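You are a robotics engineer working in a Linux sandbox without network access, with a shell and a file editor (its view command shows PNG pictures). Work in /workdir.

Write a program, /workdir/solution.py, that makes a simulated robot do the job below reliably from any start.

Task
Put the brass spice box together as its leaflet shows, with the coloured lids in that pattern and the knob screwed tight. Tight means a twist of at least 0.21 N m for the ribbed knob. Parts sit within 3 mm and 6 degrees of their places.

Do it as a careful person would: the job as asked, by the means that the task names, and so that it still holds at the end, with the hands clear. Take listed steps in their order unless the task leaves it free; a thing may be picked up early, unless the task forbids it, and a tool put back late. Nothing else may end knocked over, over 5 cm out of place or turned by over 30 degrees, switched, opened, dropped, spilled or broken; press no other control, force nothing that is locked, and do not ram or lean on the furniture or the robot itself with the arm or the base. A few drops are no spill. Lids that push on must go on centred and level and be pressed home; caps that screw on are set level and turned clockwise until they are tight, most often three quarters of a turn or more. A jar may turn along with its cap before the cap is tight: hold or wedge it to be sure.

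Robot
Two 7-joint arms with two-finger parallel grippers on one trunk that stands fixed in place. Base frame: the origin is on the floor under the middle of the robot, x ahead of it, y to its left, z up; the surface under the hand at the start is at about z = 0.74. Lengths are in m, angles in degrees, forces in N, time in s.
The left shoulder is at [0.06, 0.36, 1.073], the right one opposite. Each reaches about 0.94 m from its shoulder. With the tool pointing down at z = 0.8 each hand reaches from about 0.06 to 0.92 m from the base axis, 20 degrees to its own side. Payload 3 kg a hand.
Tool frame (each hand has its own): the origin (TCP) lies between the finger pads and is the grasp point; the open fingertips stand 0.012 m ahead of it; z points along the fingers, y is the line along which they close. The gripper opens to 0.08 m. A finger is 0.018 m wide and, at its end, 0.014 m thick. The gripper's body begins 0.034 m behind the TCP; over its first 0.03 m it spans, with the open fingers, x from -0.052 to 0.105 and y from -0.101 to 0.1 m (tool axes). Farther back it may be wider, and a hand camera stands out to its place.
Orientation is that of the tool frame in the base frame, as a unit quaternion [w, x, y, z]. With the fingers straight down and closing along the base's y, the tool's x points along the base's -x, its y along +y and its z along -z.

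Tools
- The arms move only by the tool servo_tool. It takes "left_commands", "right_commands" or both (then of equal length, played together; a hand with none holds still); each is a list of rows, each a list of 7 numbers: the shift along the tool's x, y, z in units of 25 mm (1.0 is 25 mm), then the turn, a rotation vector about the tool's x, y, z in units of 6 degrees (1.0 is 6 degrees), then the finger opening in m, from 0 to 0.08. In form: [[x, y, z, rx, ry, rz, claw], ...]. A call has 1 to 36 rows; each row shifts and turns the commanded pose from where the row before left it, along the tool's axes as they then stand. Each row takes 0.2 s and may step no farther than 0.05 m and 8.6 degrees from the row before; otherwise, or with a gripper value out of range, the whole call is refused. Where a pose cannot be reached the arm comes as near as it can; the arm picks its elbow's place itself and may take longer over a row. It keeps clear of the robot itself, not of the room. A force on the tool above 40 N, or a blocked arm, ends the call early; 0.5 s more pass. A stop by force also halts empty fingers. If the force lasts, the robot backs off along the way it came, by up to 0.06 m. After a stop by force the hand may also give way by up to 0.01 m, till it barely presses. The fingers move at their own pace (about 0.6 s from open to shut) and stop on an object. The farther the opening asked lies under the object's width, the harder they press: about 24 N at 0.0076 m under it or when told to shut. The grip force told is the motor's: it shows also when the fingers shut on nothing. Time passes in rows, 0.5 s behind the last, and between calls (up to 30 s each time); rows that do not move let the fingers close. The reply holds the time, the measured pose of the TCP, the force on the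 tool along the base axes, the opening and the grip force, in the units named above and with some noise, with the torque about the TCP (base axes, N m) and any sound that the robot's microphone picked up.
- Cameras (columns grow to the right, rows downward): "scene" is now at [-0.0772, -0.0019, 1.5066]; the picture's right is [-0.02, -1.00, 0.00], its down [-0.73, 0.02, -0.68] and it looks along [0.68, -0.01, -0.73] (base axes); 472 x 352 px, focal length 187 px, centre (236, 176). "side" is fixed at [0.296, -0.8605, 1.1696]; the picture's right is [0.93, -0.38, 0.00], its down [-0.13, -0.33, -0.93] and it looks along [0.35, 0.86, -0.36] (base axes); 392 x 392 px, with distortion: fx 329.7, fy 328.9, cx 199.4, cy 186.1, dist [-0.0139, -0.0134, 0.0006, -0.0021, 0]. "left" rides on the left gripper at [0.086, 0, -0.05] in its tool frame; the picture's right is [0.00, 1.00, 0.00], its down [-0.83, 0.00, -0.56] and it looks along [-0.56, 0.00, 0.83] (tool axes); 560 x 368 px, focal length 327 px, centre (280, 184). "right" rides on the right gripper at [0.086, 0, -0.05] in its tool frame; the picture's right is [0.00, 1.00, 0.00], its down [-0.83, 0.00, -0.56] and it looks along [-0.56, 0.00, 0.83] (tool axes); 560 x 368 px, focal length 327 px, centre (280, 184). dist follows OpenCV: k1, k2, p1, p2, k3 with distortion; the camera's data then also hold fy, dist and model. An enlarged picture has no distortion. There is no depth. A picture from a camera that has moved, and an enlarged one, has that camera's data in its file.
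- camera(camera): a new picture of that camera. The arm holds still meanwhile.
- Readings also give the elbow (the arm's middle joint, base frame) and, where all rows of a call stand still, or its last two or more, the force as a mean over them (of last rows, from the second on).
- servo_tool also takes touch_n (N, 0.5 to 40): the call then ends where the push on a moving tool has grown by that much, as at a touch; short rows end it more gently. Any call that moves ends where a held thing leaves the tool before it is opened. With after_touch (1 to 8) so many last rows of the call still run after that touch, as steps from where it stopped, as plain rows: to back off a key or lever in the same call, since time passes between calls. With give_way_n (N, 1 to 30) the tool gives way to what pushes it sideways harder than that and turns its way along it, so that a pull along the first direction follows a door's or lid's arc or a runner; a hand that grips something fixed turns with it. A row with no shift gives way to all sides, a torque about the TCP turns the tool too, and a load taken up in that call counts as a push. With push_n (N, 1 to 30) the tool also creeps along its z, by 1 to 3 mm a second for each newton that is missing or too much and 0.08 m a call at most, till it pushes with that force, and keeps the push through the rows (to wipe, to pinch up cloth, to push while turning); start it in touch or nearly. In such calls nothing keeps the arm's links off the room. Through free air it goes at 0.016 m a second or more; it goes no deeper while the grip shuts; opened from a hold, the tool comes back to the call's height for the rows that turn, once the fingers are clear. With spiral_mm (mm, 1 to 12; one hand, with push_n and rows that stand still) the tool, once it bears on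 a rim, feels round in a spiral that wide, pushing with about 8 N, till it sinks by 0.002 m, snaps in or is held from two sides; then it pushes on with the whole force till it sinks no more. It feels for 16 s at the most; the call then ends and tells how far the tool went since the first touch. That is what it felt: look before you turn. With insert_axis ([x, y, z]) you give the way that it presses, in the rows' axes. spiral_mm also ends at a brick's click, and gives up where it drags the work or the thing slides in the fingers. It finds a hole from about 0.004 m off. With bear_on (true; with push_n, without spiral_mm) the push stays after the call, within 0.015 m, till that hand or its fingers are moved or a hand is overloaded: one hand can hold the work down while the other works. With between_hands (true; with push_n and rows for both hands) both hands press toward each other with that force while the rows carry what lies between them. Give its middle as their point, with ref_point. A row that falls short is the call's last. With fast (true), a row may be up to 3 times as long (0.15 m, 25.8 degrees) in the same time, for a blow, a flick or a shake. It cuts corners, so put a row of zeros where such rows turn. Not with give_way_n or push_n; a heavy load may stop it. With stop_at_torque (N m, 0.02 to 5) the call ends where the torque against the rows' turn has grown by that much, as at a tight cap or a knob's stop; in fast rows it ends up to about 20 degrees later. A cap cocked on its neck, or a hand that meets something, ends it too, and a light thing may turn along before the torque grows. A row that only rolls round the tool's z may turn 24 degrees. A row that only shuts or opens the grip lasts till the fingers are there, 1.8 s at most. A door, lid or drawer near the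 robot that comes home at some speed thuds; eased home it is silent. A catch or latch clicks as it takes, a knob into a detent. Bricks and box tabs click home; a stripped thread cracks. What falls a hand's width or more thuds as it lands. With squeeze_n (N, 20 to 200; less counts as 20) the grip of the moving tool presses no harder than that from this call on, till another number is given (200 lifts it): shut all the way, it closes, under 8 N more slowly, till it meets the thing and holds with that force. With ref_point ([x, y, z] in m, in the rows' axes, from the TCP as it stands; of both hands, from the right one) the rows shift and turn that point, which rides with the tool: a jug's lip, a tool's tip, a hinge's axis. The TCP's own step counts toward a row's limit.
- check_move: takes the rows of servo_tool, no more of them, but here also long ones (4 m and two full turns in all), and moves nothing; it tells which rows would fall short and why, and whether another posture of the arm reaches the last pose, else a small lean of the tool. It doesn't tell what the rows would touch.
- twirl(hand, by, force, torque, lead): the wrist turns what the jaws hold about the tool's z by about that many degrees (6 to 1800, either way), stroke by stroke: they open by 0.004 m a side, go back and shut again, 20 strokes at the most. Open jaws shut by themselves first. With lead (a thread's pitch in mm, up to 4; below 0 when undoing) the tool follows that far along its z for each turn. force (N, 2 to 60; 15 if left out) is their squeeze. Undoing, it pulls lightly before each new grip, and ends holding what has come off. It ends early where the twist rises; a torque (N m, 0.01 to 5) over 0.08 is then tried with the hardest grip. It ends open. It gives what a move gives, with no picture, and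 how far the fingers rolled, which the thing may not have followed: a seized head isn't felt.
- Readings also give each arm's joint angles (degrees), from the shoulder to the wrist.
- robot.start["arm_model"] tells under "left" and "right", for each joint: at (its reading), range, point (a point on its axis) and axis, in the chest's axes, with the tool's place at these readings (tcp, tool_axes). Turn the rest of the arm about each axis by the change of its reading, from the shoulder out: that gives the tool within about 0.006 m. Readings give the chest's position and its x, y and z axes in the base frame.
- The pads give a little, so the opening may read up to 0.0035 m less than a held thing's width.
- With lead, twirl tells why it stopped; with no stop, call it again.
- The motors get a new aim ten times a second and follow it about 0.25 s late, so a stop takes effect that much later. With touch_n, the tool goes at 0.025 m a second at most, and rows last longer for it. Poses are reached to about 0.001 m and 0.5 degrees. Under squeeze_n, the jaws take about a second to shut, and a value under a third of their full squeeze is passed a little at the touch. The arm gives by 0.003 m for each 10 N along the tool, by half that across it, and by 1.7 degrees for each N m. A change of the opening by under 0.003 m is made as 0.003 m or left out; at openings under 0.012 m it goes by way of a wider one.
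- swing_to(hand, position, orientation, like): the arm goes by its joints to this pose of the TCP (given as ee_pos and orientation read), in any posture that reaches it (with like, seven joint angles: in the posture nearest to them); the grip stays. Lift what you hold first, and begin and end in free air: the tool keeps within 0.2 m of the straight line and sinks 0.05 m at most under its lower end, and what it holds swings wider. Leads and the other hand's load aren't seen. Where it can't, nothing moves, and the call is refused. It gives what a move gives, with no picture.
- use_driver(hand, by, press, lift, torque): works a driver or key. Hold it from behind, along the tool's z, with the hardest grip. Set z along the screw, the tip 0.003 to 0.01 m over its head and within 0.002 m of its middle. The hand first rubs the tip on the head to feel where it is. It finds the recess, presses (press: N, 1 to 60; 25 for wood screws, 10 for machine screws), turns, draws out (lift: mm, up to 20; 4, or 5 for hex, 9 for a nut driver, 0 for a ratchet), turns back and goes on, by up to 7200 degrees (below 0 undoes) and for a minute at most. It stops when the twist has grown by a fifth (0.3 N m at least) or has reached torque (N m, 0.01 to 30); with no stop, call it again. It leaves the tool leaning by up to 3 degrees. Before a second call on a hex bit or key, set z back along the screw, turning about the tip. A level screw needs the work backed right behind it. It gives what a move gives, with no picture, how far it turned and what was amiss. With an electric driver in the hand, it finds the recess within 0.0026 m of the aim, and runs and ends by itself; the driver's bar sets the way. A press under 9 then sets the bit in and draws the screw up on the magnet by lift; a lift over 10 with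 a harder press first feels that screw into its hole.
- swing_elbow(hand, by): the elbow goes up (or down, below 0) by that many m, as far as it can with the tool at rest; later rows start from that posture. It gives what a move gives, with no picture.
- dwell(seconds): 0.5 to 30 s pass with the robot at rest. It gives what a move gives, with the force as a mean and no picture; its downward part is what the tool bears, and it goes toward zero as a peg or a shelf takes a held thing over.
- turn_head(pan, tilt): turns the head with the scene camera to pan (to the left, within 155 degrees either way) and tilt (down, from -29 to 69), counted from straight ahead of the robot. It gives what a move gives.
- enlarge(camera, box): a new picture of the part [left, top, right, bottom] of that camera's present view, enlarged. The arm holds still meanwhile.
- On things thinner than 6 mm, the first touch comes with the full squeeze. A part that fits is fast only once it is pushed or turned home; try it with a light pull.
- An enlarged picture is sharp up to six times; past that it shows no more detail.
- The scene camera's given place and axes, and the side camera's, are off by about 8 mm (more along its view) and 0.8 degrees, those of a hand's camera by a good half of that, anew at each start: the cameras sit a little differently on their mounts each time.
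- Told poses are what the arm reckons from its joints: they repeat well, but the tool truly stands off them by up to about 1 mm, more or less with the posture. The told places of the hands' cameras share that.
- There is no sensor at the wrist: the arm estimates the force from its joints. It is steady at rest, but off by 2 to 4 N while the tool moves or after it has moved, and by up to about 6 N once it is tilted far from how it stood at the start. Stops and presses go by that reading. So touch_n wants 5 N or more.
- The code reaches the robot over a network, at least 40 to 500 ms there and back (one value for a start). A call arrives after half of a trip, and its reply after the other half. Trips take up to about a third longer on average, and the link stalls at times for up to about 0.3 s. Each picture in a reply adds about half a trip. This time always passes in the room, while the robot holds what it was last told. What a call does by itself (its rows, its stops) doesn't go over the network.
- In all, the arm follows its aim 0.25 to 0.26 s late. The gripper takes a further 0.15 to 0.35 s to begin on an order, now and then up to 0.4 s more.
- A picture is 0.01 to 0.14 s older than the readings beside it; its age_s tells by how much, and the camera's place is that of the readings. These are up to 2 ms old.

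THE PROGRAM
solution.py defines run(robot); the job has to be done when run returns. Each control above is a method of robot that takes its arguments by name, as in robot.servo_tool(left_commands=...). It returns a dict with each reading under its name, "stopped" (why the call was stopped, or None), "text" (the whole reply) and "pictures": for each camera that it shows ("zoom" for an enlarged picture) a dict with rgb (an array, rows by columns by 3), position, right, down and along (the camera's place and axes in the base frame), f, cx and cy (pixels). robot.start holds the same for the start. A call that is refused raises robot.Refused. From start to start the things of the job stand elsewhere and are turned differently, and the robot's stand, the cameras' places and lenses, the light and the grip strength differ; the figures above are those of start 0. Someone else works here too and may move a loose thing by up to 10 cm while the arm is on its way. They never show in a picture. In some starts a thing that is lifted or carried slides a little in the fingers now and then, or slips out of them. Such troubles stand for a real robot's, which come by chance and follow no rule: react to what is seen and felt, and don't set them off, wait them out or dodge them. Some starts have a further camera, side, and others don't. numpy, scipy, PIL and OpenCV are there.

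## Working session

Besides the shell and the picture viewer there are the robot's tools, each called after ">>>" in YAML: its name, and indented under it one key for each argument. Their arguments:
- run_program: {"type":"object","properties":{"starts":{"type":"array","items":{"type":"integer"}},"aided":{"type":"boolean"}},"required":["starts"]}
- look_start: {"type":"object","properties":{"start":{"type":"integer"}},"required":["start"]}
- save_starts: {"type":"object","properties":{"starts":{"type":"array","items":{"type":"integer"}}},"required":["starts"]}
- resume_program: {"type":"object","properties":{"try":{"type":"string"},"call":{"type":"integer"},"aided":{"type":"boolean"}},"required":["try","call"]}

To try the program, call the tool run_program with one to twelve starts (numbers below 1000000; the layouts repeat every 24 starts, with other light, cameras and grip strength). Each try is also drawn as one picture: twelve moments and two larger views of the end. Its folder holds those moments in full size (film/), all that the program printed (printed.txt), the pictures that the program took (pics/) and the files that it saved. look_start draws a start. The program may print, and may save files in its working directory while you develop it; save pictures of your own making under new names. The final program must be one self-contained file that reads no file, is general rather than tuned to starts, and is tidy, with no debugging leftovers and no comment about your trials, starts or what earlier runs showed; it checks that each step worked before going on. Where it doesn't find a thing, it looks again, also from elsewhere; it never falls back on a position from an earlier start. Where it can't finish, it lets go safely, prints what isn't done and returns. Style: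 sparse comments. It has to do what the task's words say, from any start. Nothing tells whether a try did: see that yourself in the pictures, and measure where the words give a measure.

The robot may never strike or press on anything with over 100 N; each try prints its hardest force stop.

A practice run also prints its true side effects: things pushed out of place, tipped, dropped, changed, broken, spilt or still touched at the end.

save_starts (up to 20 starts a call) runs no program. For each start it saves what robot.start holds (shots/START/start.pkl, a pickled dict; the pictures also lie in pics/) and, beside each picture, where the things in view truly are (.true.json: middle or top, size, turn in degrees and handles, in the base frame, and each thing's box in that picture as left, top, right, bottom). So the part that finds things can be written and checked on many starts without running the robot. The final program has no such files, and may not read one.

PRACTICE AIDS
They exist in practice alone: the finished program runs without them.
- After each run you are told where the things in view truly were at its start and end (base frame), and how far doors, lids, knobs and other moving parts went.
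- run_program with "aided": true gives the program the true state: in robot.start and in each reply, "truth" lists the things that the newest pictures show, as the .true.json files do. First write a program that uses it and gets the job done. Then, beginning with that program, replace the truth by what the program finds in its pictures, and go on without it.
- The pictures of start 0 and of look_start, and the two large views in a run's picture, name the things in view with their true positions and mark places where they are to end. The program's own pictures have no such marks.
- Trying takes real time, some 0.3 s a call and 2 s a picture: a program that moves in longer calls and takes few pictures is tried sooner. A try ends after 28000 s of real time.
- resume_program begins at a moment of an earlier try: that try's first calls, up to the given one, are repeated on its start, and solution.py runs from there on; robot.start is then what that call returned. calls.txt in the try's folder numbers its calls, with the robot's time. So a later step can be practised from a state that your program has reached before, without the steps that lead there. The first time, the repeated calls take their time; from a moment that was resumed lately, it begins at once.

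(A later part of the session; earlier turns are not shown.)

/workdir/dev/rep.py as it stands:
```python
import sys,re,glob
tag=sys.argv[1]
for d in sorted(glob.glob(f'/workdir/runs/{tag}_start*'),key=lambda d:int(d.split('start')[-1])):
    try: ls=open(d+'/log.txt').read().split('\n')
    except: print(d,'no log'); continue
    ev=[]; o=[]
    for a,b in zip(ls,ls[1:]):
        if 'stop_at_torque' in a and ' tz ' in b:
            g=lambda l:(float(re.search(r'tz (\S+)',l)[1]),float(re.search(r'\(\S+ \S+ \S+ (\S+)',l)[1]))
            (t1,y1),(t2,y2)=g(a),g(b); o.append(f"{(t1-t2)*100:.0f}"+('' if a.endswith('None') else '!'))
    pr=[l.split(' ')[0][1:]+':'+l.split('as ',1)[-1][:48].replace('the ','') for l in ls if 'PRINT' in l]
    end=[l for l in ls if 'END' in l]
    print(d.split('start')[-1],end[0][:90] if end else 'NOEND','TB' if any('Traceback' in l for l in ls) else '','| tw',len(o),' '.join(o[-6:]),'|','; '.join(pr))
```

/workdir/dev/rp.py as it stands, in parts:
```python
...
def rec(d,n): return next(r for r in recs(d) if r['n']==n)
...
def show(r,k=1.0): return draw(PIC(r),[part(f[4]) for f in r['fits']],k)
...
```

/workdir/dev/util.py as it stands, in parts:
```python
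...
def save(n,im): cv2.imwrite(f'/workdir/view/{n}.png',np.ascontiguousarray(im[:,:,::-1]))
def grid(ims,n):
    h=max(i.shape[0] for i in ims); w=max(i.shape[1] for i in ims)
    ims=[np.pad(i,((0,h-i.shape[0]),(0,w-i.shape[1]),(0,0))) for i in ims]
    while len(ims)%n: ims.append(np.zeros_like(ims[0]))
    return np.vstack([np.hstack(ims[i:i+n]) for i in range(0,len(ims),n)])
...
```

>>> run_program:
  starts: [24,26,30,33,34,40,43,44,45]
  aided: true

```text
start 24: the program ran to its end; ended at 922 s after 679 calls; force stops 0; side effects: none; picture: runs/020_start24/film.png
truly, at the start (base frame, m): round spice tin middle [0.485, -0.001, 0.755], turned 14.0 degrees; spice cup middle [0.741, 0.031, 0.757], turned -170.0 degrees; spice cup middle [0.546, -0.265, 0.757], turned 83.0 degrees; spice cup middle [0.611, -0.266, 0.757], turned 71.0 degrees; spice cup middle [0.602, -0.175, 0.757], turned 74.0 degrees; spice cup middle [0.637, -0.343, 0.757], turned 154.0 degrees; spice cup middle [0.376, -0.218, 0.757], turned 130.0 degrees; spice cup middle [0.814, -0.278, 0.757], turned 46.0 degrees; white cup lid middle [0.653, 0.026, 0.75], turned 79.0 degrees; red cup lid middle [0.396, -0.301, 0.75], turned -120.0 degrees; green cup lid middle [0.759, -0.073, 0.75], turned 61.0 degrees; blue cup lid middle [0.717, -0.259, 0.75], turned 178.0 degrees; red cup lid middle [0.941, -0.276, 0.75], turned -29.0 degrees; green cup lid middle [0.765, -0.349, 0.75], turned -14.0 degrees; blue cup lid middle [0.676, -0.059, 0.75], turned -164.0 degrees; glazed cover middle [0.598, 0.251, 0.773], turned -89.0 degrees
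truly, at the end (base frame, m): round spice tin middle [0.485, -0.001, 0.755], turned 14.0 degrees; spice cup middle [0.431, -0.016, 0.761], turned 81.0 degrees; spice cup middle [0.47, -0.055, 0.761], turned 123.0 degrees; spice cup middle [0.525, -0.041, 0.761], turned 176.0 degrees; spice cup middle [0.539, 0.013, 0.761], turned 58.0 degrees; spice cup middle [0.5, 0.054, 0.761], turned 180.0 degrees; spice cup middle [0.485, 0.0, 0.761], turned 161.0 degrees; spice cup middle [0.446, 0.039, 0.761], turned 151.0 degrees; white cup lid middle [0.485, 0.0, 0.782], turned 51.0 degrees; red cup lid middle [0.47, -0.055, 0.782], turned -78.0 degrees; green cup lid middle [0.759, -0.073, 0.75], turned 61.0 degrees; blue cup lid middle [0.539, 0.014, 0.782], turned -138.0 degrees; red cup lid middle [0.932, -0.268, 0.75], turned -32.0 degrees; green cup lid middle [0.525, -0.041, 0.782], turned 34.0 degrees; blue cup lid middle [0.676, -0.059, 0.75], turned -164.0 degrees; glazed cover middle [0.598, 0.251, 0.773], turned -89.0 degrees

start 26: the program ran to its end; ended at 1042 s after 607 calls; force stops 0; side effects: none; picture: runs/020_start26/film.png
truly, at the start (base frame, m): round spice tin middle [0.607, 0.1, 0.755], turned -90.0 degrees; spice cup middle [0.465, -0.032, 0.757], turned 80.0 degrees; spice cup middle [0.642, -0.077, 0.757], turned -115.0 degrees; spice cup middle [0.578, -0.23, 0.757], turned 91.0 degrees; spice cup middle [0.67, -0.25, 0.757], turned -140.0 degrees; spice cup middle [0.44, -0.2, 0.757], turned 147.0 degrees; spice cup middle [0.463, -0.277, 0.757], turned 53.0 degrees; spice cup middle [0.335, 0.002, 0.757], turned 99.0 degrees; white cup lid middle [0.751, 0.204, 0.75], turned -22.0 degrees; red cup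 lid middle [0.638, -0.165, 0.75], turned -117.0 degrees; green cup lid middle [0.772, 0.015, 0.75], turned 8.0 degrees; blue cup lid middle [0.443, 0.063, 0.75], turned 39.0 degrees; red cup lid middle [0.755, -0.122, 0.75], turned -76.0 degrees; green cup lid middle [0.778, -0.224, 0.75], turned -124.0 degrees; blue cup lid middle [0.74, -0.055, 0.75], turned -102.0 degrees; glazed cover middle [0.632, 0.346, 0.773], turned -89.0 degrees
truly, at the end (base frame, m): round spice tin middle [0.607, 0.1, 0.755], turned -90.0 degrees; spice cup middle [0.656, 0.127, 0.761], turned 60.0 degrees; spice cup middle [0.559, 0.072, 0.761], turned 40.0 degrees; spice cup middle [0.608, 0.156, 0.761], turned 145.0 degrees; spice cup middle [0.559, 0.128, 0.761], turned -36.0 degrees; spice cup middle [0.607, 0.1, 0.761], turned 180.0 degrees; spice cup middle [0.608, 0.044, 0.761], turned 131.0 degrees; spice cup middle [0.656, 0.071, 0.761], turned 160.0 degrees; white cup lid middle [0.607, 0.101, 0.782], turned -50.0 degrees; red cup lid middle [0.608, 0.044, 0.782], turned -84.0 degrees; green cup lid middle [0.559, 0.129, 0.782], turned 39.0 degrees; blue cup lid middle [0.657, 0.127, 0.782], turned 40.0 degrees; red cup lid middle [0.608, 0.156, 0.782], turned -30.0 degrees; green cup lid middle [0.656, 0.072, 0.782], turned -84.0 degrees; blue cup lid middle [0.56, 0.073, 0.782], turned -69.0 degrees; glazed cover middle [0.608, 0.1, 0.795], turned -133.0 degrees

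start 30: the program ran to its end; ended at 895 s after 623 calls; force stops 0; side effects: none; picture: runs/020_start30/film.png
truly, at the start (base frame, m): round spice tin middle [0.448, 0.015, 0.755], turned -85.0 degrees; spice cup middle [0.563, -0.149, 0.757], turned -11.0 degrees; spice cup middle [0.6, -0.069, 0.757], turned 101.0 degrees; spice cup middle [0.924, -0.261, 0.757], turned 53.0 degrees; spice cup middle [0.417, -0.297, 0.757], turned -141.0 degrees; spice cup middle [0.603, -0.253, 0.757], turned 95.0 degrees; spice cup middle [0.524, -0.328, 0.757], turned 118.0 degrees; spice cup middle [0.693, -0.051, 0.757], turned 78.0 degrees; white cup lid middle [0.646, 0.037, 0.75], turned 173.0 degrees; red cup lid middle [0.729, -0.146, 0.75], turned 79.0 degrees; green cup lid middle [0.668, -0.336, 0.75], turned -103.0 degrees; blue cup lid middle [0.764, 0.113, 0.75], turned 24.0 degrees; red cup lid middle [0.843, -0.356, 0.75], turned 172.0 degrees; green cup lid middle [0.496, -0.136, 0.75], turned 70.0 degrees; blue cup lid middle [0.506, -0.242, 0.75], turned 39.0 degrees; glazed cover middle [0.616, 0.242, 0.773], turned -89.0 degrees
truly, at the end (base frame, m): round spice tin middle [0.447, 0.015, 0.755], turned -85.0 degrees; spice cup middle [0.498, -0.009, 0.761], turned 100.0 degrees; spice cup middle [0.442, 0.071, 0.761], turned 146.0 degrees; spice cup middle [0.402, -0.018, 0.761], turned -131.0 degrees; spice cup middle [0.447, 0.015, 0.761], turned -92.0 degrees; spice cup middle [0.493, 0.048, 0.761], turned 107.0 degrees; spice cup middle [0.453, -0.04, 0.761], turned 139.0 degrees; spice cup middle [0.396, 0.038, 0.761], turned -178.0 degrees; white cup lid middle [0.446, 0.014, 0.782], turned 144.0 degrees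; red cup lid middle [0.453, -0.04, 0.782], turned 116.0 degrees; green cup lid middle [0.395, 0.039, 0.782], turned -3.0 degrees; blue cup lid middle [0.401, -0.019, 0.782], turned -34.0 degrees; red cup lid middle [0.442, 0.071, 0.782], turned -125.0 degrees; green cup lid middle [0.498, -0.008, 0.782], turned 96.0 degrees; blue cup lid middle [0.493, 0.048, 0.782], turned 82.0 degrees; glazed cover middle [0.448, 0.014, 0.795], turned -137.0 degrees

start 33: the program ran to its end; ended at 727 s after 574 calls; force stops 0; side effects: none; picture: runs/020_start33/film.png
truly, at the start (base frame, m): round spice tin middle [0.615, 0.17, 0.755], turned -88.0 degrees; spice cup middle [0.542, -0.056, 0.757], turned -74.0 degrees; spice cup middle [0.396, 0.136, 0.757], turned 0.0 degrees; spice cup middle [0.68, -0.017, 0.757], turned 103.0 degrees; spice cup middle [0.577, 0.016, 0.757], turned -161.0 degrees; spice cup middle [0.448, -0.145, 0.757], turned -59.0 degrees; spice cup middle [0.613, -0.157, 0.757], turned 169.0 degrees; spice cup middle [0.838, -0.076, 0.757], turned -69.0 degrees; white cup lid middle [0.754, 0.074, 0.75], turned 89.0 degrees; red cup lid middle [0.676, -0.085, 0.75], turned 81.0 degrees; green cup lid middle [0.764, -0.08, 0.75], turned 114.0 degrees; blue cup lid middle [0.473, 0.247, 0.75], turned 166.0 degrees; red cup lid middle [0.753, -0.172, 0.75], turned -107.0 degrees; green cup lid middle [0.683, -0.204, 0.75], turned 99.0 degrees; blue cup lid middle [0.473, 0.095, 0.75], turned -11.0 degrees; glazed cover middle [0.568, 0.387, 0.773], turned -89.0 degrees
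truly, at the end (base frame, m): round spice tin middle [0.615, 0.17, 0.755], turned -88.0 degrees; spice cup middle [0.617, 0.114, 0.761], turned -81.0 degrees; spice cup middle [0.615, 0.171, 0.761], turned -3.0 degrees; spice cup middle [0.614, 0.226, 0.761], turned 96.0 degrees; spice cup middle [0.663, 0.2, 0.761], turned -174.0 degrees; spice cup middle [0.525, -0.013, 0.761], turned 121.0 degrees; spice cup middle [0.665, 0.144, 0.761], turned -73.0 degrees; spice cup middle [0.566, 0.196, 0.761], turned -22.0 degrees; white cup lid middle [0.754, 0.074, 0.75], turned 89.0 degrees; red cup lid middle [0.676, -0.085, 0.75], turned 81.0 degrees; green cup lid middle [0.764, -0.08, 0.75], turned 114.0 degrees; blue cup lid middle [0.473, 0.247, 0.75], turned 166.0 degrees; red cup lid middle [0.753, -0.172, 0.75], turned -107.0 degrees; green cup lid middle [0.683, -0.204, 0.75], turned 99.0 degrees; blue cup lid middle [0.473, 0.095, 0.75], turned -11.0 degrees; glazed cover middle [0.568, 0.387, 0.773], turned -89.0 degrees

start 34: the program ran to its end; ended at 850 s after 619 calls; force stops 0; side effects: none; picture: runs/020_start34/film.png
truly, at the start (base frame, m): round spice tin middle [0.474, -0.005, 0.755], turned 117.0 degrees; spice cup middle [0.661, 0.037, 0.757], turned 21.0 degrees; spice cup middle [0.505, -0.183, 0.757], turned -13.0 degrees; spice cup middle [0.532, -0.276, 0.757], turned 96.0 degrees; spice cup middle [0.665, -0.118, 0.757], turned -123.0 degrees; spice cup middle [0.427, -0.228, 0.757], turned 111.0 degrees; spice cup middle [0.616, -0.291, 0.757], turned 175.0 degrees; spice cup middle [0.692, -0.036, 0.757], turned 34.0 degrees; white cup lid middle [0.749, -0.311, 0.75], turned 146.0 degrees; red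 cup lid middle [0.591, -0.196, 0.75], turned 73.0 degrees; green cup lid middle [0.756, -0.194, 0.75], turned 168.0 degrees; blue cup lid middle [0.736, 0.136, 0.75], turned 138.0 degrees; red cup lid middle [0.735, 0.048, 0.75], turned 133.0 degrees; green cup lid middle [0.929, -0.253, 0.75], turned -39.0 degrees; blue cup lid middle [0.845, -0.254, 0.75], turned 164.0 degrees; glazed cover middle [0.501, 0.291, 0.773], turned -88.0 degrees
truly, at the end (base frame, m): round spice tin middle [0.474, -0.005, 0.755], turned 117.0 degrees; spice cup middle [0.418, -0.003, 0.761], turned -86.0 degrees; spice cup middle [0.499, -0.055, 0.761], turned 31.0 degrees; spice cup middle [0.531, -0.008, 0.761], turned 58.0 degrees; spice cup middle [0.449, 0.044, 0.761], turned -48.0 degrees; spice cup middle [0.474, -0.005, 0.761], turned 146.0 degrees; spice cup middle [0.504, 0.041, 0.761], turned -144.0 degrees; spice cup middle [0.443, -0.052, 0.761], turned 35.0 degrees; white cup lid middle [0.474, -0.004, 0.782], turned -162.0 degrees; red cup lid middle [0.499, -0.055, 0.782], turned 105.0 degrees; green cup lid middle [0.531, -0.009, 0.782], turned -154.0 degrees; blue cup lid middle [0.504, 0.041, 0.782], turned 106.0 degrees; red cup lid middle [0.449, 0.044, 0.782], turned 103.0 degrees; green cup lid middle [0.418, -0.003, 0.782], turned 8.0 degrees; blue cup lid middle [0.444, -0.052, 0.782], turned -150.0 degrees; glazed cover middle [0.474, -0.006, 0.795], turned -143.0 degrees

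start 40: the program ran to its end; ended at 792 s after 624 calls; force stops 0; side effects: none; picture: runs/020_start40/film.png
truly, at the start (base frame, m): round spice tin middle [0.607, 0.1, 0.755], turned -90.0 degrees; spice cup middle [0.564, -0.099, 0.757], turned 92.0 degrees; spice cup middle [0.416, 0.061, 0.757], turned 55.0 degrees; spice cup middle [0.468, -0.042, 0.757], turned -147.0 degrees; spice cup middle [0.551, -0.185, 0.757], turned 24.0 degrees; spice cup middle [0.476, -0.193, 0.757], turned 105.0 degrees; spice cup middle [0.781, -0.232, 0.757], turned -20.0 degrees; spice cup middle [0.643, -0.138, 0.757], turned -148.0 degrees; white cup lid middle [0.761, 0.195, 0.75], turned 66.0 degrees; red cup lid middle [0.336, -0.044, 0.75], turned -74.0 degrees; green cup lid middle [0.898, -0.172, 0.75], turned -104.0 degrees; blue cup lid middle [0.796, 0.362, 0.75], turned 101.0 degrees; red cup lid middle [0.674, -0.242, 0.75], turned 115.0 degrees; green cup lid middle [0.695, -0.067, 0.75], turned -97.0 degrees; blue cup lid middle [0.547, -0.265, 0.75], turned 45.0 degrees; glazed cover middle [0.585, 0.316, 0.773], turned -86.0 degrees
truly, at the end (base frame, m): round spice tin middle [0.606, 0.1, 0.755], turned -90.0 degrees; spice cup middle [0.606, 0.156, 0.761], turned 133.0 degrees; spice cup middle [0.606, 0.043, 0.761], turned 50.0 degrees; spice cup middle [0.655, 0.072, 0.761], turned -53.0 degrees; spice cup middle [0.655, 0.128, 0.761], turned 24.0 degrees; spice cup middle [0.606, 0.099, 0.761], turned 138.0 degrees; spice cup middle [0.558, 0.071, 0.761], turned 155.0 degrees; spice cup middle [0.558, 0.127, 0.761], turned -34.0 degrees; white cup lid middle [0.606, 0.099, 0.782], turned 32.0 degrees; red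 cup lid middle [0.607, 0.044, 0.782], turned -71.0 degrees; green cup lid middle [0.558, 0.127, 0.782], turned -61.0 degrees; blue cup lid middle [0.557, 0.071, 0.782], turned 56.0 degrees; red cup lid middle [0.605, 0.156, 0.782], turned 133.0 degrees; green cup lid middle [0.656, 0.072, 0.782], turned -70.0 degrees; blue cup lid middle [0.654, 0.128, 0.782], turned 178.0 degrees; glazed cover middle [0.607, 0.101, 0.795], turned -126.0 degrees

start 43: the program ran to its end; ended at 826 s after 634 calls; force stops 0; side effects: none; picture: runs/020_start43/film.png
truly, at the start (base frame, m): round spice tin middle [0.535, 0.06, 0.755], turned 89.0 degrees; spice cup middle [0.503, -0.132, 0.757], turned 83.0 degrees; spice cup middle [0.669, -0.101, 0.757], turned 98.0 degrees; spice cup middle [0.469, -0.237, 0.757], turned 19.0 degrees; spice cup middle [0.935, -0.272, 0.757], turned 1.0 degrees; spice cup middle [0.369, -0.283, 0.757], turned -155.0 degrees; spice cup middle [0.585, -0.098, 0.757], turned 34.0 degrees; spice cup middle [0.692, 0.106, 0.757], turned -144.0 degrees; white cup lid middle [0.692, 0.003, 0.75], turned 120.0 degrees; red cup lid middle [0.735, -0.085, 0.75], turned 161.0 degrees; green cup lid middle [0.785, -0.251, 0.75], turned 137.0 degrees; blue cup lid middle [0.76, 0.055, 0.75], turned -89.0 degrees; red cup lid middle [0.682, -0.187, 0.75], turned 33.0 degrees; green cup lid middle [0.692, -0.279, 0.75], turned -173.0 degrees; blue cup lid middle [0.568, -0.274, 0.75], turned -71.0 degrees; glazed cover middle [0.544, 0.286, 0.773], turned -96.0 degrees
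truly, at the end (base frame, m): round spice tin middle [0.536, 0.06, 0.755], turned 89.0 degrees; spice cup middle [0.583, 0.031, 0.761], turned -172.0 degrees; spice cup middle [0.536, 0.116, 0.761], turned 140.0 degrees; spice cup middle [0.534, 0.004, 0.761], turned 51.0 degrees; spice cup middle [0.487, 0.032, 0.761], turned 165.0 degrees; spice cup middle [0.536, 0.06, 0.761], turned -112.0 degrees; spice cup middle [0.584, 0.087, 0.761], turned 28.0 degrees; spice cup middle [0.488, 0.088, 0.761], turned -115.0 degrees; white cup lid middle [0.536, 0.06, 0.782], turned 102.0 degrees; red cup lid middle [0.536, 0.116, 0.782], turned -161.0 degrees; green cup lid middle [0.488, 0.089, 0.782], turned -171.0 degrees; blue cup lid middle [0.487, 0.031, 0.782], turned -133.0 degrees; red cup lid middle [0.535, 0.005, 0.782], turned 70.0 degrees; green cup lid middle [0.583, 0.032, 0.782], turned -136.0 degrees; blue cup lid middle [0.584, 0.088, 0.782], turned -32.0 degrees; glazed cover middle [0.537, 0.06, 0.795], turned -149.0 degrees

start 44: the program ran to its end; ended at 919 s after 833 calls; force stops 0; side effects: none; picture: runs/020_start44/film.png
truly, at the start (base frame, m): round spice tin middle [0.59, 0.003, 0.755], turned -92.0 degrees; spice cup middle [0.415, -0.046, 0.757], turned 162.0 degrees; spice cup middle [0.417, -0.27, 0.757], turned -43.0 degrees; spice cup middle [0.401, -0.366, 0.757], turned 138.0 degrees; spice cup middle [0.412, -0.147, 0.757], turned 51.0 degrees; spice cup middle [0.848, -0.354, 0.757], turned 171.0 degrees; spice cup middle [0.927, -0.227, 0.757], turned 95.0 degrees; spice cup middle [0.484, -0.331, 0.757], turned -89.0 degrees; white cup lid middle [0.654, -0.159, 0.75], turned 27.0 degrees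; red cup lid middle [0.717, -0.24, 0.75], turned -130.0 degrees; green cup lid middle [0.692, -0.347, 0.75], turned 112.0 degrees; blue cup lid middle [0.779, -0.066, 0.75], turned 113.0 degrees; red cup lid middle [0.859, -0.289, 0.75], turned 76.0 degrees; green cup lid middle [0.565, -0.237, 0.75], turned 140.0 degrees; blue cup lid middle [0.769, -0.168, 0.75], turned -18.0 degrees; glazed cover middle [0.646, 0.242, 0.773], turned -87.0 degrees
truly, at the end (base frame, m): round spice tin middle [0.59, 0.003, 0.755], turned -92.0 degrees; spice cup middle [0.592, 0.06, 0.761], turned -171.0 degrees; spice cup middle [0.588, -0.052, 0.761], turned -11.0 degrees; spice cup middle [0.59, 0.004, 0.761], turned -172.0 degrees; spice cup middle [0.637, -0.026, 0.761], turned 145.0 degrees; spice cup middle [0.542, 0.033, 0.761], turned -65.0 degrees; spice cup middle [0.54, -0.023, 0.761], turned -111.0 degrees; spice cup middle [0.64, 0.03, 0.761], turned -103.0 degrees; white cup lid middle [0.589, 0.004, 0.782], turned 58.0 degrees; red cup lid middle [0.589, -0.052, 0.782], turned -95.0 degrees; green cup lid middle [0.543, 0.033, 0.782], turned 127.0 degrees; blue cup lid middle [0.54, -0.022, 0.782], turned 163.0 degrees; red cup lid middle [0.593, 0.06, 0.782], turned 120.0 degrees; green cup lid middle [0.637, -0.025, 0.782], turned 171.0 degrees; blue cup lid middle [0.64, 0.03, 0.782], turned 16.0 degrees; glazed cover middle [0.59, 0.003, 0.795], turned -125.0 degrees

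start 45: the program ran to its end; ended at 834 s after 603 calls; force stops 0; side effects: none; picture: runs/020_start45/film.png
truly, at the start (base frame, m): round spice tin middle [0.511, -0.108, 0.755], turned -178.0 degrees; spice cup middle [0.431, -0.257, 0.757], turned 96.0 degrees; spice cup middle [0.466, -0.389, 0.757], turned -23.0 degrees; spice cup middle [0.691, -0.41, 0.757], turned 60.0 degrees; spice cup middle [0.542, -0.32, 0.757], turned -66.0 degrees; spice cup middle [0.734, -0.296, 0.757], turned -160.0 degrees; spice cup middle [0.594, -0.423, 0.757], turned 94.0 degrees; spice cup middle [0.576, -0.249, 0.757], turned 168.0 degrees; white cup lid middle [0.677, 0.114, 0.75], turned -141.0 degrees; red cup lid middle [0.854, -0.321, 0.75], turned 135.0 degrees; green cup lid middle [0.9, -0.399, 0.75], turned -178.0 degrees; blue cup lid middle [0.782, -0.135, 0.75], turned -176.0 degrees; red cup lid middle [0.763, -0.395, 0.75], turned 70.0 degrees; green cup lid middle [0.682, -0.147, 0.75], turned -107.0 degrees; blue cup lid middle [0.654, -0.244, 0.75], turned 68.0 degrees; glazed cover middle [0.525, 0.128, 0.773], turned -93.0 degrees
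truly, at the end (base frame, m): round spice tin middle [0.511, -0.108, 0.755], turned -179.0 degrees; spice cup middle [0.512, -0.107, 0.761], turned 124.0 degrees; spice cup middle [0.484, -0.157, 0.761], turned 38.0 degrees; spice cup middle [0.481, -0.06, 0.761], turned 122.0 degrees; spice cup middle [0.54, -0.156, 0.761], turned 27.0 degrees; spice cup middle [0.455, -0.109, 0.761], turned -17.0 degrees; spice cup middle [0.538, -0.058, 0.761], turned 102.0 degrees; spice cup middle [0.567, -0.106, 0.761], turned 148.0 degrees; white cup lid middle [0.512, -0.108, 0.782], turned 179.0 degrees; red cup lid middle [0.537, -0.058, 0.782], turned 178.0 degrees; green cup lid middle [0.482, -0.06, 0.782], turned -130.0 degrees; blue cup lid middle [0.455, -0.109, 0.782], turned -124.0 degrees; red cup lid middle [0.484, -0.156, 0.782], turned 113.0 degrees; green cup lid middle [0.541, -0.155, 0.782], turned -88.0 degrees; blue cup lid middle [0.566, -0.106, 0.782], turned 98.0 degrees; glazed cover middle [0.512, -0.108, 0.795], turned -137.0 degrees
```

```bash
cd /workdir; python dev/rep.py 020 | cut -c1-420
```

```text
24 [679 922s] END todo ['red lid', 'green lid', 'blue lid', 'cover', 'orange washer', 'knob']  | tw 0  | 182:cup is not where it was seen.; 215:cup is not where it was seen.; 256:cup slipped out of fingers.; 285:cup is not where it was seen.; 335:no cup can be taken.; 365:cup is not where it was seen.; 395:cup is not where it was seen.; 425:cup is not where it was seen.; 449:no cup can be taken.; 471:no cup can be ta
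26 [607 1042s] END todo [] tight True cpu 38  | tw 15 3 -4 0 19! -6! 9! | 607:[607 1042s] PRINT The spice box is put together 
30 [623 895s] END todo [] tight True cpu 38  | tw 15 3 2 7 -11! -15! 11! | 623:[623 895s] PRINT The spice box is put together a
33 [574 727s] END todo ['cup', 'white lid', 'red lid', 'green lid', 'blue lid', 'red lid', 'g  | tw 0  | 96:cup slipped out of fingers.; 126:cup is not where it was seen.; 181:cup is not where it was seen.; 220:cup slipped out of fingers.; 251:cup is not where it was seen.; 281:cup is not where it was seen.; 311:cup is not where it was seen.; 422:cup slipped out of fingers.; 454:cup is not where it was seen.; 525:no 
34 [619 850s] END todo [] tight True cpu 39  | tw 14 1 -3 -3 -1 -10! 5! | 619:[619 850s] PRINT The spice box is put together a
40 [624 792s] END todo [] tight True cpu 37  | tw 15 0 -2! 4 12 11! -4! | 624:[624 792s] PRINT The spice box is put together a
43 [634 826s] END todo [] tight True cpu 40  | tw 15 1 7 -8 -13! 25! 7! | 456:orange washer slipped out of fingers.; 634:[634 826s] PRINT The spice box is put together a
44 [833 919s] END todo ['knob'] tight False cpu 64  | tw 1 3 | 514:fingers did not close on knob.; 544:knob is not where it was seen.; 574:knob is not where it was seen.; 604:knob is not where it was seen.; 628:no knob is to be seen.; 656:knob is not where it was seen.; 684:knob is not where it was seen.; 714:knob is not where it was seen.; 742:knob is not where it was seen.; 770:knob is not where it was seen.; 800:k
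45 [603 834s] END todo [] tight True cpu 39  | tw 15 -4 2 5 -22! -5! -5! | 603:[603 834s] PRINT The spice box is put together a
```

```bash
cd /workdir; grep -E "PRINT|PICK|SURVEY" runs/020_start24/log.txt | cut -c1-150 | sed -n 1,60p | awk '{print substr($0,1,150)}'; grep -B7 "PRINT" runs/020_start24/log.txt | tail -12 | cut -c1-200
```

```text
[52 75s] SURVEY posts 211 boards [([0.81, -0.22], [0.83, 0.21]), ([0.81, -0.87], [0.81, -0.55])] cover [0.598 0.25 ] 0.94; cup [ 0.376 -0.218] 1.00; k
[52 75s] PICK right cup (0.3760 -0.2180 0.7400 0.0 0.0 0.0) n39 (0.3760 -0.2180 0.7730 55.2 0.0 0.0) room 30 
[74 115s] PICK right cup (0.5500 -0.2660 0.7400 0.0 0.0 0.0) n30 (0.5500 -0.2660 0.7730 41.9 0.0 0.0) room 17 
[98 144s] PICK right cup (0.6130 -0.2660 0.7400 0.0 0.0 0.0) n39 (0.6130 -0.2660 0.7730 40.6 0.0 0.0) room 20 
[123 176s] PICK right cup (0.6010 -0.1730 0.7400 0.0 0.0 0.0) n39 (0.6010 -0.1730 0.7730 50.1 0.0 0.0) room 30 
[147 206s] PICK right cup (0.6400 -0.3440 0.7400 0.0 0.0 0.0) n39 (0.6400 -0.3440 0.7730 62.6 0.0 0.0) room 14 
[172 238s] PICK left cup (0.7390 0.0310 0.7400 0.0 0.0 0.0) n39 (0.7390 0.0310 0.7730 -54.9 0.0 0.0) room 25 
[182 253s] PRINT Looking again, as the cup is not where it was seen.
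[207 282s] SURVEY posts 220 boards [([0.81, -0.22], [0.83, 0.21]), ([0.81, -0.87], [0.81, -0.55])] cover [0.598 0.25 ] 0.92; red lid [ 0.397 -0.302] 1
[207 282s] PICK left cup (0.7390 0.0310 0.7400 0.0 0.0 0.0) n39 (0.7390 0.0310 0.7730 -54.9 0.0 0.0) room 25 
[215 293s] PRINT Looking again, as the cup is not where it was seen.
[239 321s] SURVEY posts 213 boards [([0.81, -0.22], [0.83, 0.21]), ([0.81, -0.87], [0.81, -0.55])] cover [0.598 0.25 ] 0.52; knob [0.748 0.178] 1.00; 
[239 321s] PICK right cup (0.8170 -0.2780 0.7400 0.0 0.0 0.0) n19 (0.8170 -0.2780 0.7730 29.7 0.0 0.0) room 12 
[256 344s] PRINT Looking again, as the cup slipped out of the fingers.
[279 367s] SURVEY posts 213 boards [([0.81, -0.22], [0.83, 0.21]), ([0.81, -0.87], [0.81, -0.55])] cover [0.598 0.25 ] 0.92; knob [0.745 0.178] 1.00; 
[279 367s] PICK right cup (0.5290 -0.6200 0.7400 0.0 0.0 0.0) n40 (0.5290 -0.6200 0.7730 17.0 0.0 0.0) room 13 
[285 376s] PRINT Looking again, as the cup is not where it was seen.
[309 401s] SURVEY posts 207 boards [([0.81, -0.22], [0.83, 0.21]), ([0.81, -0.87], [0.81, -0.55])] cover [0.598 0.25 ] 0.92; knob [0.745 0.178] 1.00; 
[309 401s] PICK right cup (0.7900 -0.2450 0.7400 0.0 0.0 0.0) n17 (0.7900 -0.2450 0.7730 40.0 0.0 0.0) room 10 
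[335 439s] PRINT Looking again, as no cup can be taken.
[359 484s] SURVEY posts 211 boards [([0.81, -0.22], [0.83, 0.21]), ([0.81, -0.87], [0.81, -0.55])] cover [0.598 0.25 ] 0.93; knob [0.748 0.178] 1.00; 
[359 484s] PICK right cup (0.7510 -0.4370 0.7400 0.0 0.0 0.0) n2 (0.7537 -0.4341 0.7730 47.1 0.0 0.0) room 2 
[365 493s] PRINT Looking again, as the cup is not where it was seen.
[389 520s] SURVEY posts 219 boards [([0.81, -0.22], [0.83, 0.21]), ([0.81, -0.87], [0.81, -0.55])] cover [0.598 0.256] 0.52; knob [0.745 0.178] 1.00; 
[389 520s] PICK right cup (0.5290 -0.6020 0.7400 0.0 0.0 0.0) n40 (0.5323 -0.5998 0.7730 33.7 0.0 0.0) room 15 
[395 529s] PRINT Looking again, as the cup is not where it was seen.
[419 553s] SURVEY posts 215 boards [([0.81, -0.22], [0.83, 0.21]), ([0.81, -0.87], [0.81, -0.55])] cover [0.598 0.25 ] 0.93; knob [0.745 0.178] 1.00; 
[419 553s] PICK right cup (0.5290 -0.6200 0.7400 0.0 0.0 0.0) n40 (0.5328 -0.6188 0.7730 17.0 0.0 0.0) room 10 
[425 562s] PRINT Looking again, as the cup is not where it was seen.
[449 588s] SURVEY posts 203 boards [([0.81, -0.22], [0.83, 0.21]), ([0.81, -0.87], [0.81, -0.55])] cover [0.598 0.25 ] 0.92; knob [0.745 0.178] 1.00; 
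[449 588s] PRINT Looking again, as no cup can be taken.
[471 629s] SURVEY posts 213 boards [([0.81, -0.22], [0.83, 0.21]), ([0.81, -0.87], [0.81, -0.55])] cover [0.598 0.25 ] 0.92; red lid [ 0.397 -0.302] 1
[471 629s] PRINT Looking again, as no cup can be taken.
[493 674s] SURVEY posts 214 boards [([0.81, -0.22], [0.83, 0.21]), ([0.81, -0.87], [0.81, -0.55])] cover [0.598 0.25 ] 0.52; knob [0.745 0.178] 1.00; 
[493 674s] PICK right cup (0.7120 -0.4790 0.7400 0.0 0.0 0.0) n1 (0.7182 -0.4888 0.7741 40.2 -6.1 -5.2) room 2 stage 0.011
[503 698s] PRINT Looking again, as the cup is not where it was seen.
[527 724s] SURVEY posts 216 boards [([0.81, -0.22], [0.83, 0.21]), ([0.81, -0.87], [0.81, -0.55])] cover [0.598 0.25 ] 0.94; knob [0.745 0.178] 1.00; 
[527 724s] PICK left cup (0.7390 0.0310 0.7400 0.0 0.0 0.0) n39 (0.7413 0.0277 0.7730 -54.9 0.0 0.0) room 23 
[550 757s] PICK left white lid (0.6520 0.0280 0.7400 0.0 0.0 0.0) n39 (0.6520 0.0280 0.7640 -58.3 0.0 0.0) room 20 
[575 787s] PICK right red lid (0.3970 -0.3020 0.7400 0.0 0.0 0.0) n39 (0.3970 -0.3020 0.7640 40.8 0.0 0.0) room 30 
[602 821s] PICK right green lid (0.7660 -0.3500 0.7400 0.0 0.0 0.0) n23 (0.7660 -0.3500 0.7640 31.8 0.0 0.0) room 14 
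[628 854s] PICK right blue lid (0.7180 -0.2600 0.7400 0.0 0.0 0.0) n39 (0.7180 -0.2600 0.7640 39.6 0.0 0.0) room 30 
[651 882s] PICK right red lid (0.9430 -0.2750 0.7400 0.0 0.0 0.0) n7 (0.9290 -0.2721 0.7665 -125.3 30.1 42.4) room 8 stage 0.013
[674 907s] PRINT Looking again, as the right hand finds no clear way.
[679 922s] PRINT Not done: fitting red lid, green lid, blue lid, cover, orange washer, knob; tightening the knob.
[660 884s]   check: right hand would fall short: row 14 (row 14: the arm is stretched; short by 0.004 m and 0.0 degrees; another posture of the arm reaches the last pose)
[663 894s]   locate red lid (0.9413 -0.2763 0.7400 0.0 0.0 0.0) moved [-1.7 -1.3] score 0.85 like 0.96 T[err 0.3 -0.3 dz 0.0 tilt 0]
[667 898s]   locate red lid (0.9415 -0.2763 0.7400 0.0 0.0 0.0) moved [0.2 0. ] score 0.81 like 0.97 T[err 0.5 -0.3 dz 0.0 tilt 0]
[671 903s]     r {'touch_n': 7} (0.9272 -0.2736 0.7665 -128.7 34.2 43.2) F [-0.3, 0.5, -2.1] tz -0.11 op 0.0538 | None
[673 905s]   locate red lid (0.9319 -0.2683 0.7400 0.0 0.0 0.0) moved [0.3 0.1] score 0.70 like 1.00 T[err -0.1 -0.3 dz 0.0 tilt 0]
[673 905s]   held red lid d [ 0.6  0.2 -0.5] [ 1.5 -0.2] score 1.00 T[err 0.0 -0.5 dz 0.8 tilt 0]
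[674 907s] SETDOWN
[674 907s] PRINT Looking again, as the right hand finds no clear way.
[675 910s] SETDOWN
[676 912s] SETDOWN
[677 919s]     r {'touch_n': 7} (0.9269 -0.2741 0.7670 -128.7 34.3 43.2) F [-0.1, 0.3, -1.4] tz -0.08 op 0.0113 | None
[679 922s] PRINT Not done: fitting red lid, green lid, blue lid, cover, orange washer, knob; tightening the knob.
```

```bash
cd /workdir; awk '/^\[(49[0-9]|50[0-9]|51[0-4]) /' runs/020_start44/log.txt | cut -c1-190; echo; grep -B4 -E "PRINT" runs/020_start33/log.txt | cut -c1-175 | head -52
```

```text
[493 566s]   locate knob (0.7366 0.0100 0.7400 0.0 0.0 0.0) moved [ 0.6 -0. ] score 0.85 like 1.00 
[496 568s]   locate knob (0.7364 0.0100 0.7400 0.0 0.0 0.0) moved [-0.3  0. ] score 0.71 like 1.00 
[500 574s]     l {'touch_n': 7} (0.7358 0.0102 0.7628 -26.5 0.4 0.1) F [0.3, 0.0, 1.2] tz 0.06 op 0.0458 | None
[502 575s]   locate knob (0.7384 0.0119 0.7400 0.0 0.0 0.0) moved [2.  1.9] score 0.00 like 0.34 
[502 575s]   held knob d [ 0.1 -2.8  8.2] [-0.2 -2.9] score 0.13 
[506 578s]   held knob d [ 1.  -1.5 -0.9] [-0.1 -2.3] score 0.23 
[506 578s]   locate tin (0.5891 0.0039 0.7400 -92.3 0.0 0.0) moved [-0.6  0.1] score 0.41 like 0.04 T[err -0.9 0.9 dz 0.0 tilt 0]
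[506 578s]   locate cover (0.5883 0.0033 0.7617 -92.3 0.0 0.0) moved [-0.7 -0.6] score 0.78 like 0.31 T[err -1.7 0.3 dz -0.3 tilt 0]
[508 582s]     l {'touch_n': 7} (0.5875 0.0002 0.8517 12.2 0.4 0.4) F [0.4, 0.6, 1.5] tz -0.08 op 0.0293 | stopped in row 8 (left hand): the force on the tool changed by as much as was asked
[509 583s]     l {'touch_n': 10} (0.5875 0.0001 0.8517 12.2 0.5 0.5) F [-2.2, 2.6, 10.0] tz -0.06 op 0.0293 | None
[509 583s] IN knob (0.5875 0.0005 0.8507 12.1 0.2 0.4) off [ 0.  -0.4  1. ] room 16.4
[510 586s]     l {'stop_at_torque': 0.42} (0.5877 -0.0002 0.8517 -167.7 0.3 0.5) F [-1.6, 1.2, 9.2] tz 0.01 op 0.0293 | None
[511 588s]     l {} (0.5878 0.0001 0.8517 -167.6 0.2 0.5) F [-0.1, 0.3, 1.0] tz -0.02 op 0.0461 | None
[512 590s]     l {} (0.5879 0.0002 0.8470 11.9 0.2 0.1) F [0.9, -0.1, 0.3] tz -0.28 op 0.0461 | None
[513 591s]     l {} (0.5873 0.0000 0.8518 11.9 0.6 0.6) F [1.2, -0.1, 0.2] tz -0.21 op 0.0461 | None
[514 594s]     l {'squeeze_n': 30} (0.5873 0.0000 0.8517 11.9 0.6 0.6) F [1.3, -0.2, 0.2] tz -0.21 op 0.0 | None
[514 594s] PRINT Looking again, as the fingers did not close on the knob.

[91 126s]     r {'touch_n': 7} (0.4483 -0.1453 0.7727 60.0 -0.1 0.1) F [-0.1, 1.0, -2.5] tz 0.01 op 0.0574 | None
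[93 128s]   locate cup (0.4484 -0.1457 0.7400 0.0 0.0 0.0) moved [ 0.1 -0.3] score 0.62 like 0.95 T[err 0.4 0.3 dz 0.0 tilt 0]
[93 128s]   held cup d [-1.3  0.2  0.8] [0.  0.3] score 0.81 T[err 0.9 1.5 dz -0.8 tilt 0]
[96 132s]     r {} (0.6159 0.1135 0.8238 86.5 0.0 0.2) F [-0.9, 0.6, -3.4] tz -0.02 op 0.0 | stopped in row 9 (right hand): the held thing left the tool; the commanded pose is
[96 132s] PRINT Looking again, as the cup slipped out of the fingers.
[120 158s]   locate tin (0.6161 0.1706 0.7400 -88.0 0.0 0.0) moved [0.  0.4] score 0.85 like 1.00 T[err 1.1 0.6 dz 0.0 tilt 0]
[120 158s] SURVEY posts 297 boards [([0.81, -0.83], [0.81, -0.4]), ([0.79, -0.01], [0.84, 0.41])] cover [0.568 0.388] 0.95; knob [0.715 0.361] 1.00; white lid [0.757 0.076] 0.
[120 158s] PICK right cup (0.5320 -0.4700 0.7400 0.0 0.0 0.0) n39 (0.5320 -0.4700 0.7730 55.4 0.0 0.0) room 11 
[126 165s]   locate cup (0.5309 -0.4791 0.7400 0.0 0.0 0.0) moved [-1.1 -9.1] score 0.16 like 0.65 T[err -82.1 -322.1 dz 0.0 tilt 0]
[126 165s] PRINT Looking again, as the cup is not where it was seen.
--
[174 217s] IN cup (0.6163 0.1141 0.7769 86.4 0.1 0.1) off [ 0.3  0.3 -0.2] room 12.6
[177 220s]   locate cup (0.6168 0.1142 0.7440 0.0 0.0 0.0) moved [0.2 0.4] score 0.85 like 0.09 T[err -0.2 0.2 dz 0.0 tilt 0]
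[177 220s] PICK right cup (0.5290 -0.0170 0.7400 0.0 0.0 0.0) n28 (0.5290 -0.0170 0.7730 67.2 0.0 0.0) room 17 
[181 224s]   locate cup (0.5290 -0.0112 0.7400 0.0 0.0 0.0) moved [0.  5.8] score 0.25 like 0.64 T[err 4.0 1.8 dz 5.0 tilt 90]
[181 224s] PRINT Looking again, as the cup is not where it was seen.
--
[217 263s]     r {'touch_n': 7} (0.6145 -0.1575 0.7727 51.4 0.1 0.0) F [0.6, 1.6, -2.1] tz 0.04 op 0.0565 | None
[219 265s]   locate cup (0.6144 -0.1573 0.7400 0.0 0.0 0.0) moved [-0.2  0. ] score 0.72 like 1.00 T[err 0.4 -0.3 dz 0.0 tilt 0]
[219 265s]   held cup d [-1.   0.1  0.5] [0.1 0.3] score 0.91 T[err 1.0 0.5 dz -0.5 tilt 0]
[220 266s]     r {} (0.6139 -0.1569 0.8191 51.4 0.3 0.1) F [-0.8, 1.2, -0.9] tz -0.03 op 0.0238 | stopped in row 4 (right hand): the held thing left the tool; the commanded po
[220 266s] PRINT Looking again, as the cup slipped out of the fingers.
[245 292s]   locate tin (0.6167 0.1704 0.7400 -88.3 0.0 0.0) moved [ 0.6 -0.1] score 0.87 like 1.00 T[err 1.7 0.4 dz 0.0 tilt 0]
[245 292s] SURVEY posts 296 boards [([0.81, -0.83], [0.81, -0.4]), ([0.79, -0.01], [0.84, 0.41])] cover [0.568 0.388] 0.95; knob [0.712 0.361] 1.00; white lid [0.757 0.076] 0.
[245 292s] PICK right cup (0.5260 -0.0110 0.7400 0.0 0.0 0.0) n27 (0.5260 -0.0110 0.7730 67.8 0.0 0.0) room 15 
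[251 301s]   locate cup (0.5293 -0.0116 0.7400 0.0 0.0 0.0) moved [ 3.3 -0.6] score 0.24 like 0.68 T[err 4.3 1.4 dz 5.0 tilt 90]
[251 301s] PRINT Looking again, as the cup is not where it was seen.
[275 329s]   locate tin (0.6162 0.1706 0.7400 -88.4 0.0 0.0) moved [-0.5  0.2] score 0.86 like 1.00 T[err 1.2 0.6 dz 0.0 tilt 0]
[275 329s] SURVEY posts 295 boards [([0.81, -0.83], [0.81, -0.4]), ([0.79, -0.01], [0.84, 0.41])] cover [0.568 0.388] 0.95; knob [0.712 0.361] 1.00; green lid [ 0.685 -0.203] 
[275 329s] PICK right cup (0.5320 -0.4700 0.7400 0.0 0.0 0.0) n39 (0.5320 -0.4700 0.7730 55.4 0.0 0.0) room 11 
[281 338s]   locate cup (0.5312 -0.4793 0.7400 0.0 0.0 0.0) moved [-0.8 -9.3] score 0.15 like 0.65 T[err -91.8 -316.3 dz 0.0 tilt 0]
[281 338s] PRINT Looking again, as the cup is not where it was seen.
[305 360s]   locate tin (0.6167 0.1702 0.7400 -88.6 0.0 0.0) moved [ 0.5 -0.4] score 0.85 like 1.00 T[err 1.7 0.2 dz 0.0 tilt 0]
[305 360s] SURVEY posts 290 boards [([0.81, -0.83], [0.81, -0.4]), ([0.79, -0.01], [0.84, 0.41])] cover [0.568 0.382] 0.95; knob [0.715 0.358] 1.00; white lid [0.757 0.073] 0.
[305 360s] PICK right cup (0.5260 -0.4640 0.7400 0.0 0.0 0.0) n25 (0.5260 -0.4640 0.7730 -64.1 0.0 0.0) room 12 
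[311 370s]   locate cup (0.5261 -0.4558 0.7400 0.0 0.0 0.0) moved [0.1 8.2] score 0.18 like 0.65 T[err -96.9 -292.8 dz 0.0 tilt 0]
[311 370s] PRINT Looking again, as the cup is not where it was seen.
--
[419 502s]     r {'touch_n': 7} (0.8408 -0.0746 0.7753 40.2 12.0 10.1) F [0.5, 0.7, -0.4] tz 0.13 op 0.0571 | None
[421 503s]   locate cup (0.8388 -0.0764 0.7400 0.0 0.0 0.0) moved [-0.1 -0.4] score 0.70 like 0.99 T[err 0.8 -0.4 dz 0.0 tilt 0]
[421 503s]   held cup d [-0.8 -0.   0.6] [ 0.2 -0. ] score 0.87 T[err 1.5 0.2 dz -0.3 tilt 0]
[422 505s]     r {} (0.8411 -0.0743 0.8211 40.3 12.0 10.5) F [-1.0, 0.4, -2.7] tz 0.13 op 0.0313 | stopped in row 4 (right hand): the held thing left the tool; the commanded p
[422 505s] PRINT Looking again, as the cup slipped out of the fingers.
[448 533s]   locate tin (0.6162 0.1701 0.7400 -88.1 0.0 0.0) moved [ 0.2 -0.1] score 0.88 like 0.99 T[err 1.2 0.1 dz 0.0 tilt 0]
[448 533s] SURVEY posts 290 boards [([0.81, -0.83], [0.81, -0.4]), ([0.79, -0.01], [0.84, 0.41])] cover [0.568 0.388] 0.94; knob [0.715 0.361] 1.00; green lid [ 0.685 -0.203] 
[448 533s] PICK right cup (0.5260 -0.4580 0.7400 0.0 0.0 0.0) n28 (0.5260 -0.4580 0.7730 -63.4 0.0 0.0) room 17 
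[454 541s]   locate cup (0.5254 -0.4545 0.7400 0.0 0.0 0.0) moved [-0.6  3.5] score 0.17 like 0.65 T[err 0.4 -441.5 dz 5.0 tilt 90]
[454 541s] PRINT Looking again, as the cup is not where it was seen.
--
[518 620s]   locate tin (0.6160 0.1701 0.7400 -88.3 0.0 0.0) moved [ 0.1 -0.7] score 0.54 like 0.80 T[err 1.0 0.1 dz 0.0 tilt 0]
[522 626s]     l {'touch_n': 7} (0.5668 0.1957 0.7761 -17.0 0.4 -0.3) F [-1.7, 0.2, 4.0] tz 0.14 op 0.0414 | stopped in row 8 (left hand): the force on the tool changed by as 
[522 626s] IN cup (0.5667 0.1964 0.7765 -16.8 0.4 -0.0) off [ 0.1 -0.7 -0.4] room 7.5
```

```bash
cd /workdir/dev; grep -B2 -E "^\[(182|215) .*PRINT" ../runs/020_start24/log.txt | cut -c1-160; cat > t_a.py <<'E'
from rp import *
ims=[show(rec('020_start44',n)) for n in (496,502,506)]+[show(rec('020_start24',n)) for n in (182,215)]
r=rec('020_start33',181); ims.append(show(r))
save('a',grid(ims,3))
E
python t_a.py
```

```text
[178 248s]   locate cup (0.7393 0.0319 0.7400 0.0 0.0 0.0) moved [0.3 0.9] score 0.40 like 0.99 T[err -1.7 0.9 dz 0.0 tilt 0]
[182 253s]   locate cup (0.7393 0.0330 0.7400 0.0 0.0 0.0) moved [0.  1.1] score 0.30 like 1.00 T[err -1.7 2.0 dz 0.0 tilt 0]
[182 253s] PRINT Looking again, as the cup is not where it was seen.
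--
[211 289s]   locate cup (0.7393 0.0320 0.7400 0.0 0.0 0.0) moved [0.3 1. ] score 0.40 like 0.99 T[err -1.7 1.0 dz 0.0 tilt 0]
[215 293s]   locate cup (0.7392 0.0333 0.7400 0.0 0.0 0.0) moved [-0.2  1.3] score 0.30 like 0.99 T[err -1.8 2.3 dz 0.0 tilt 0]
[215 293s] PRINT Looking again, as the cup is not where it was seen.
```

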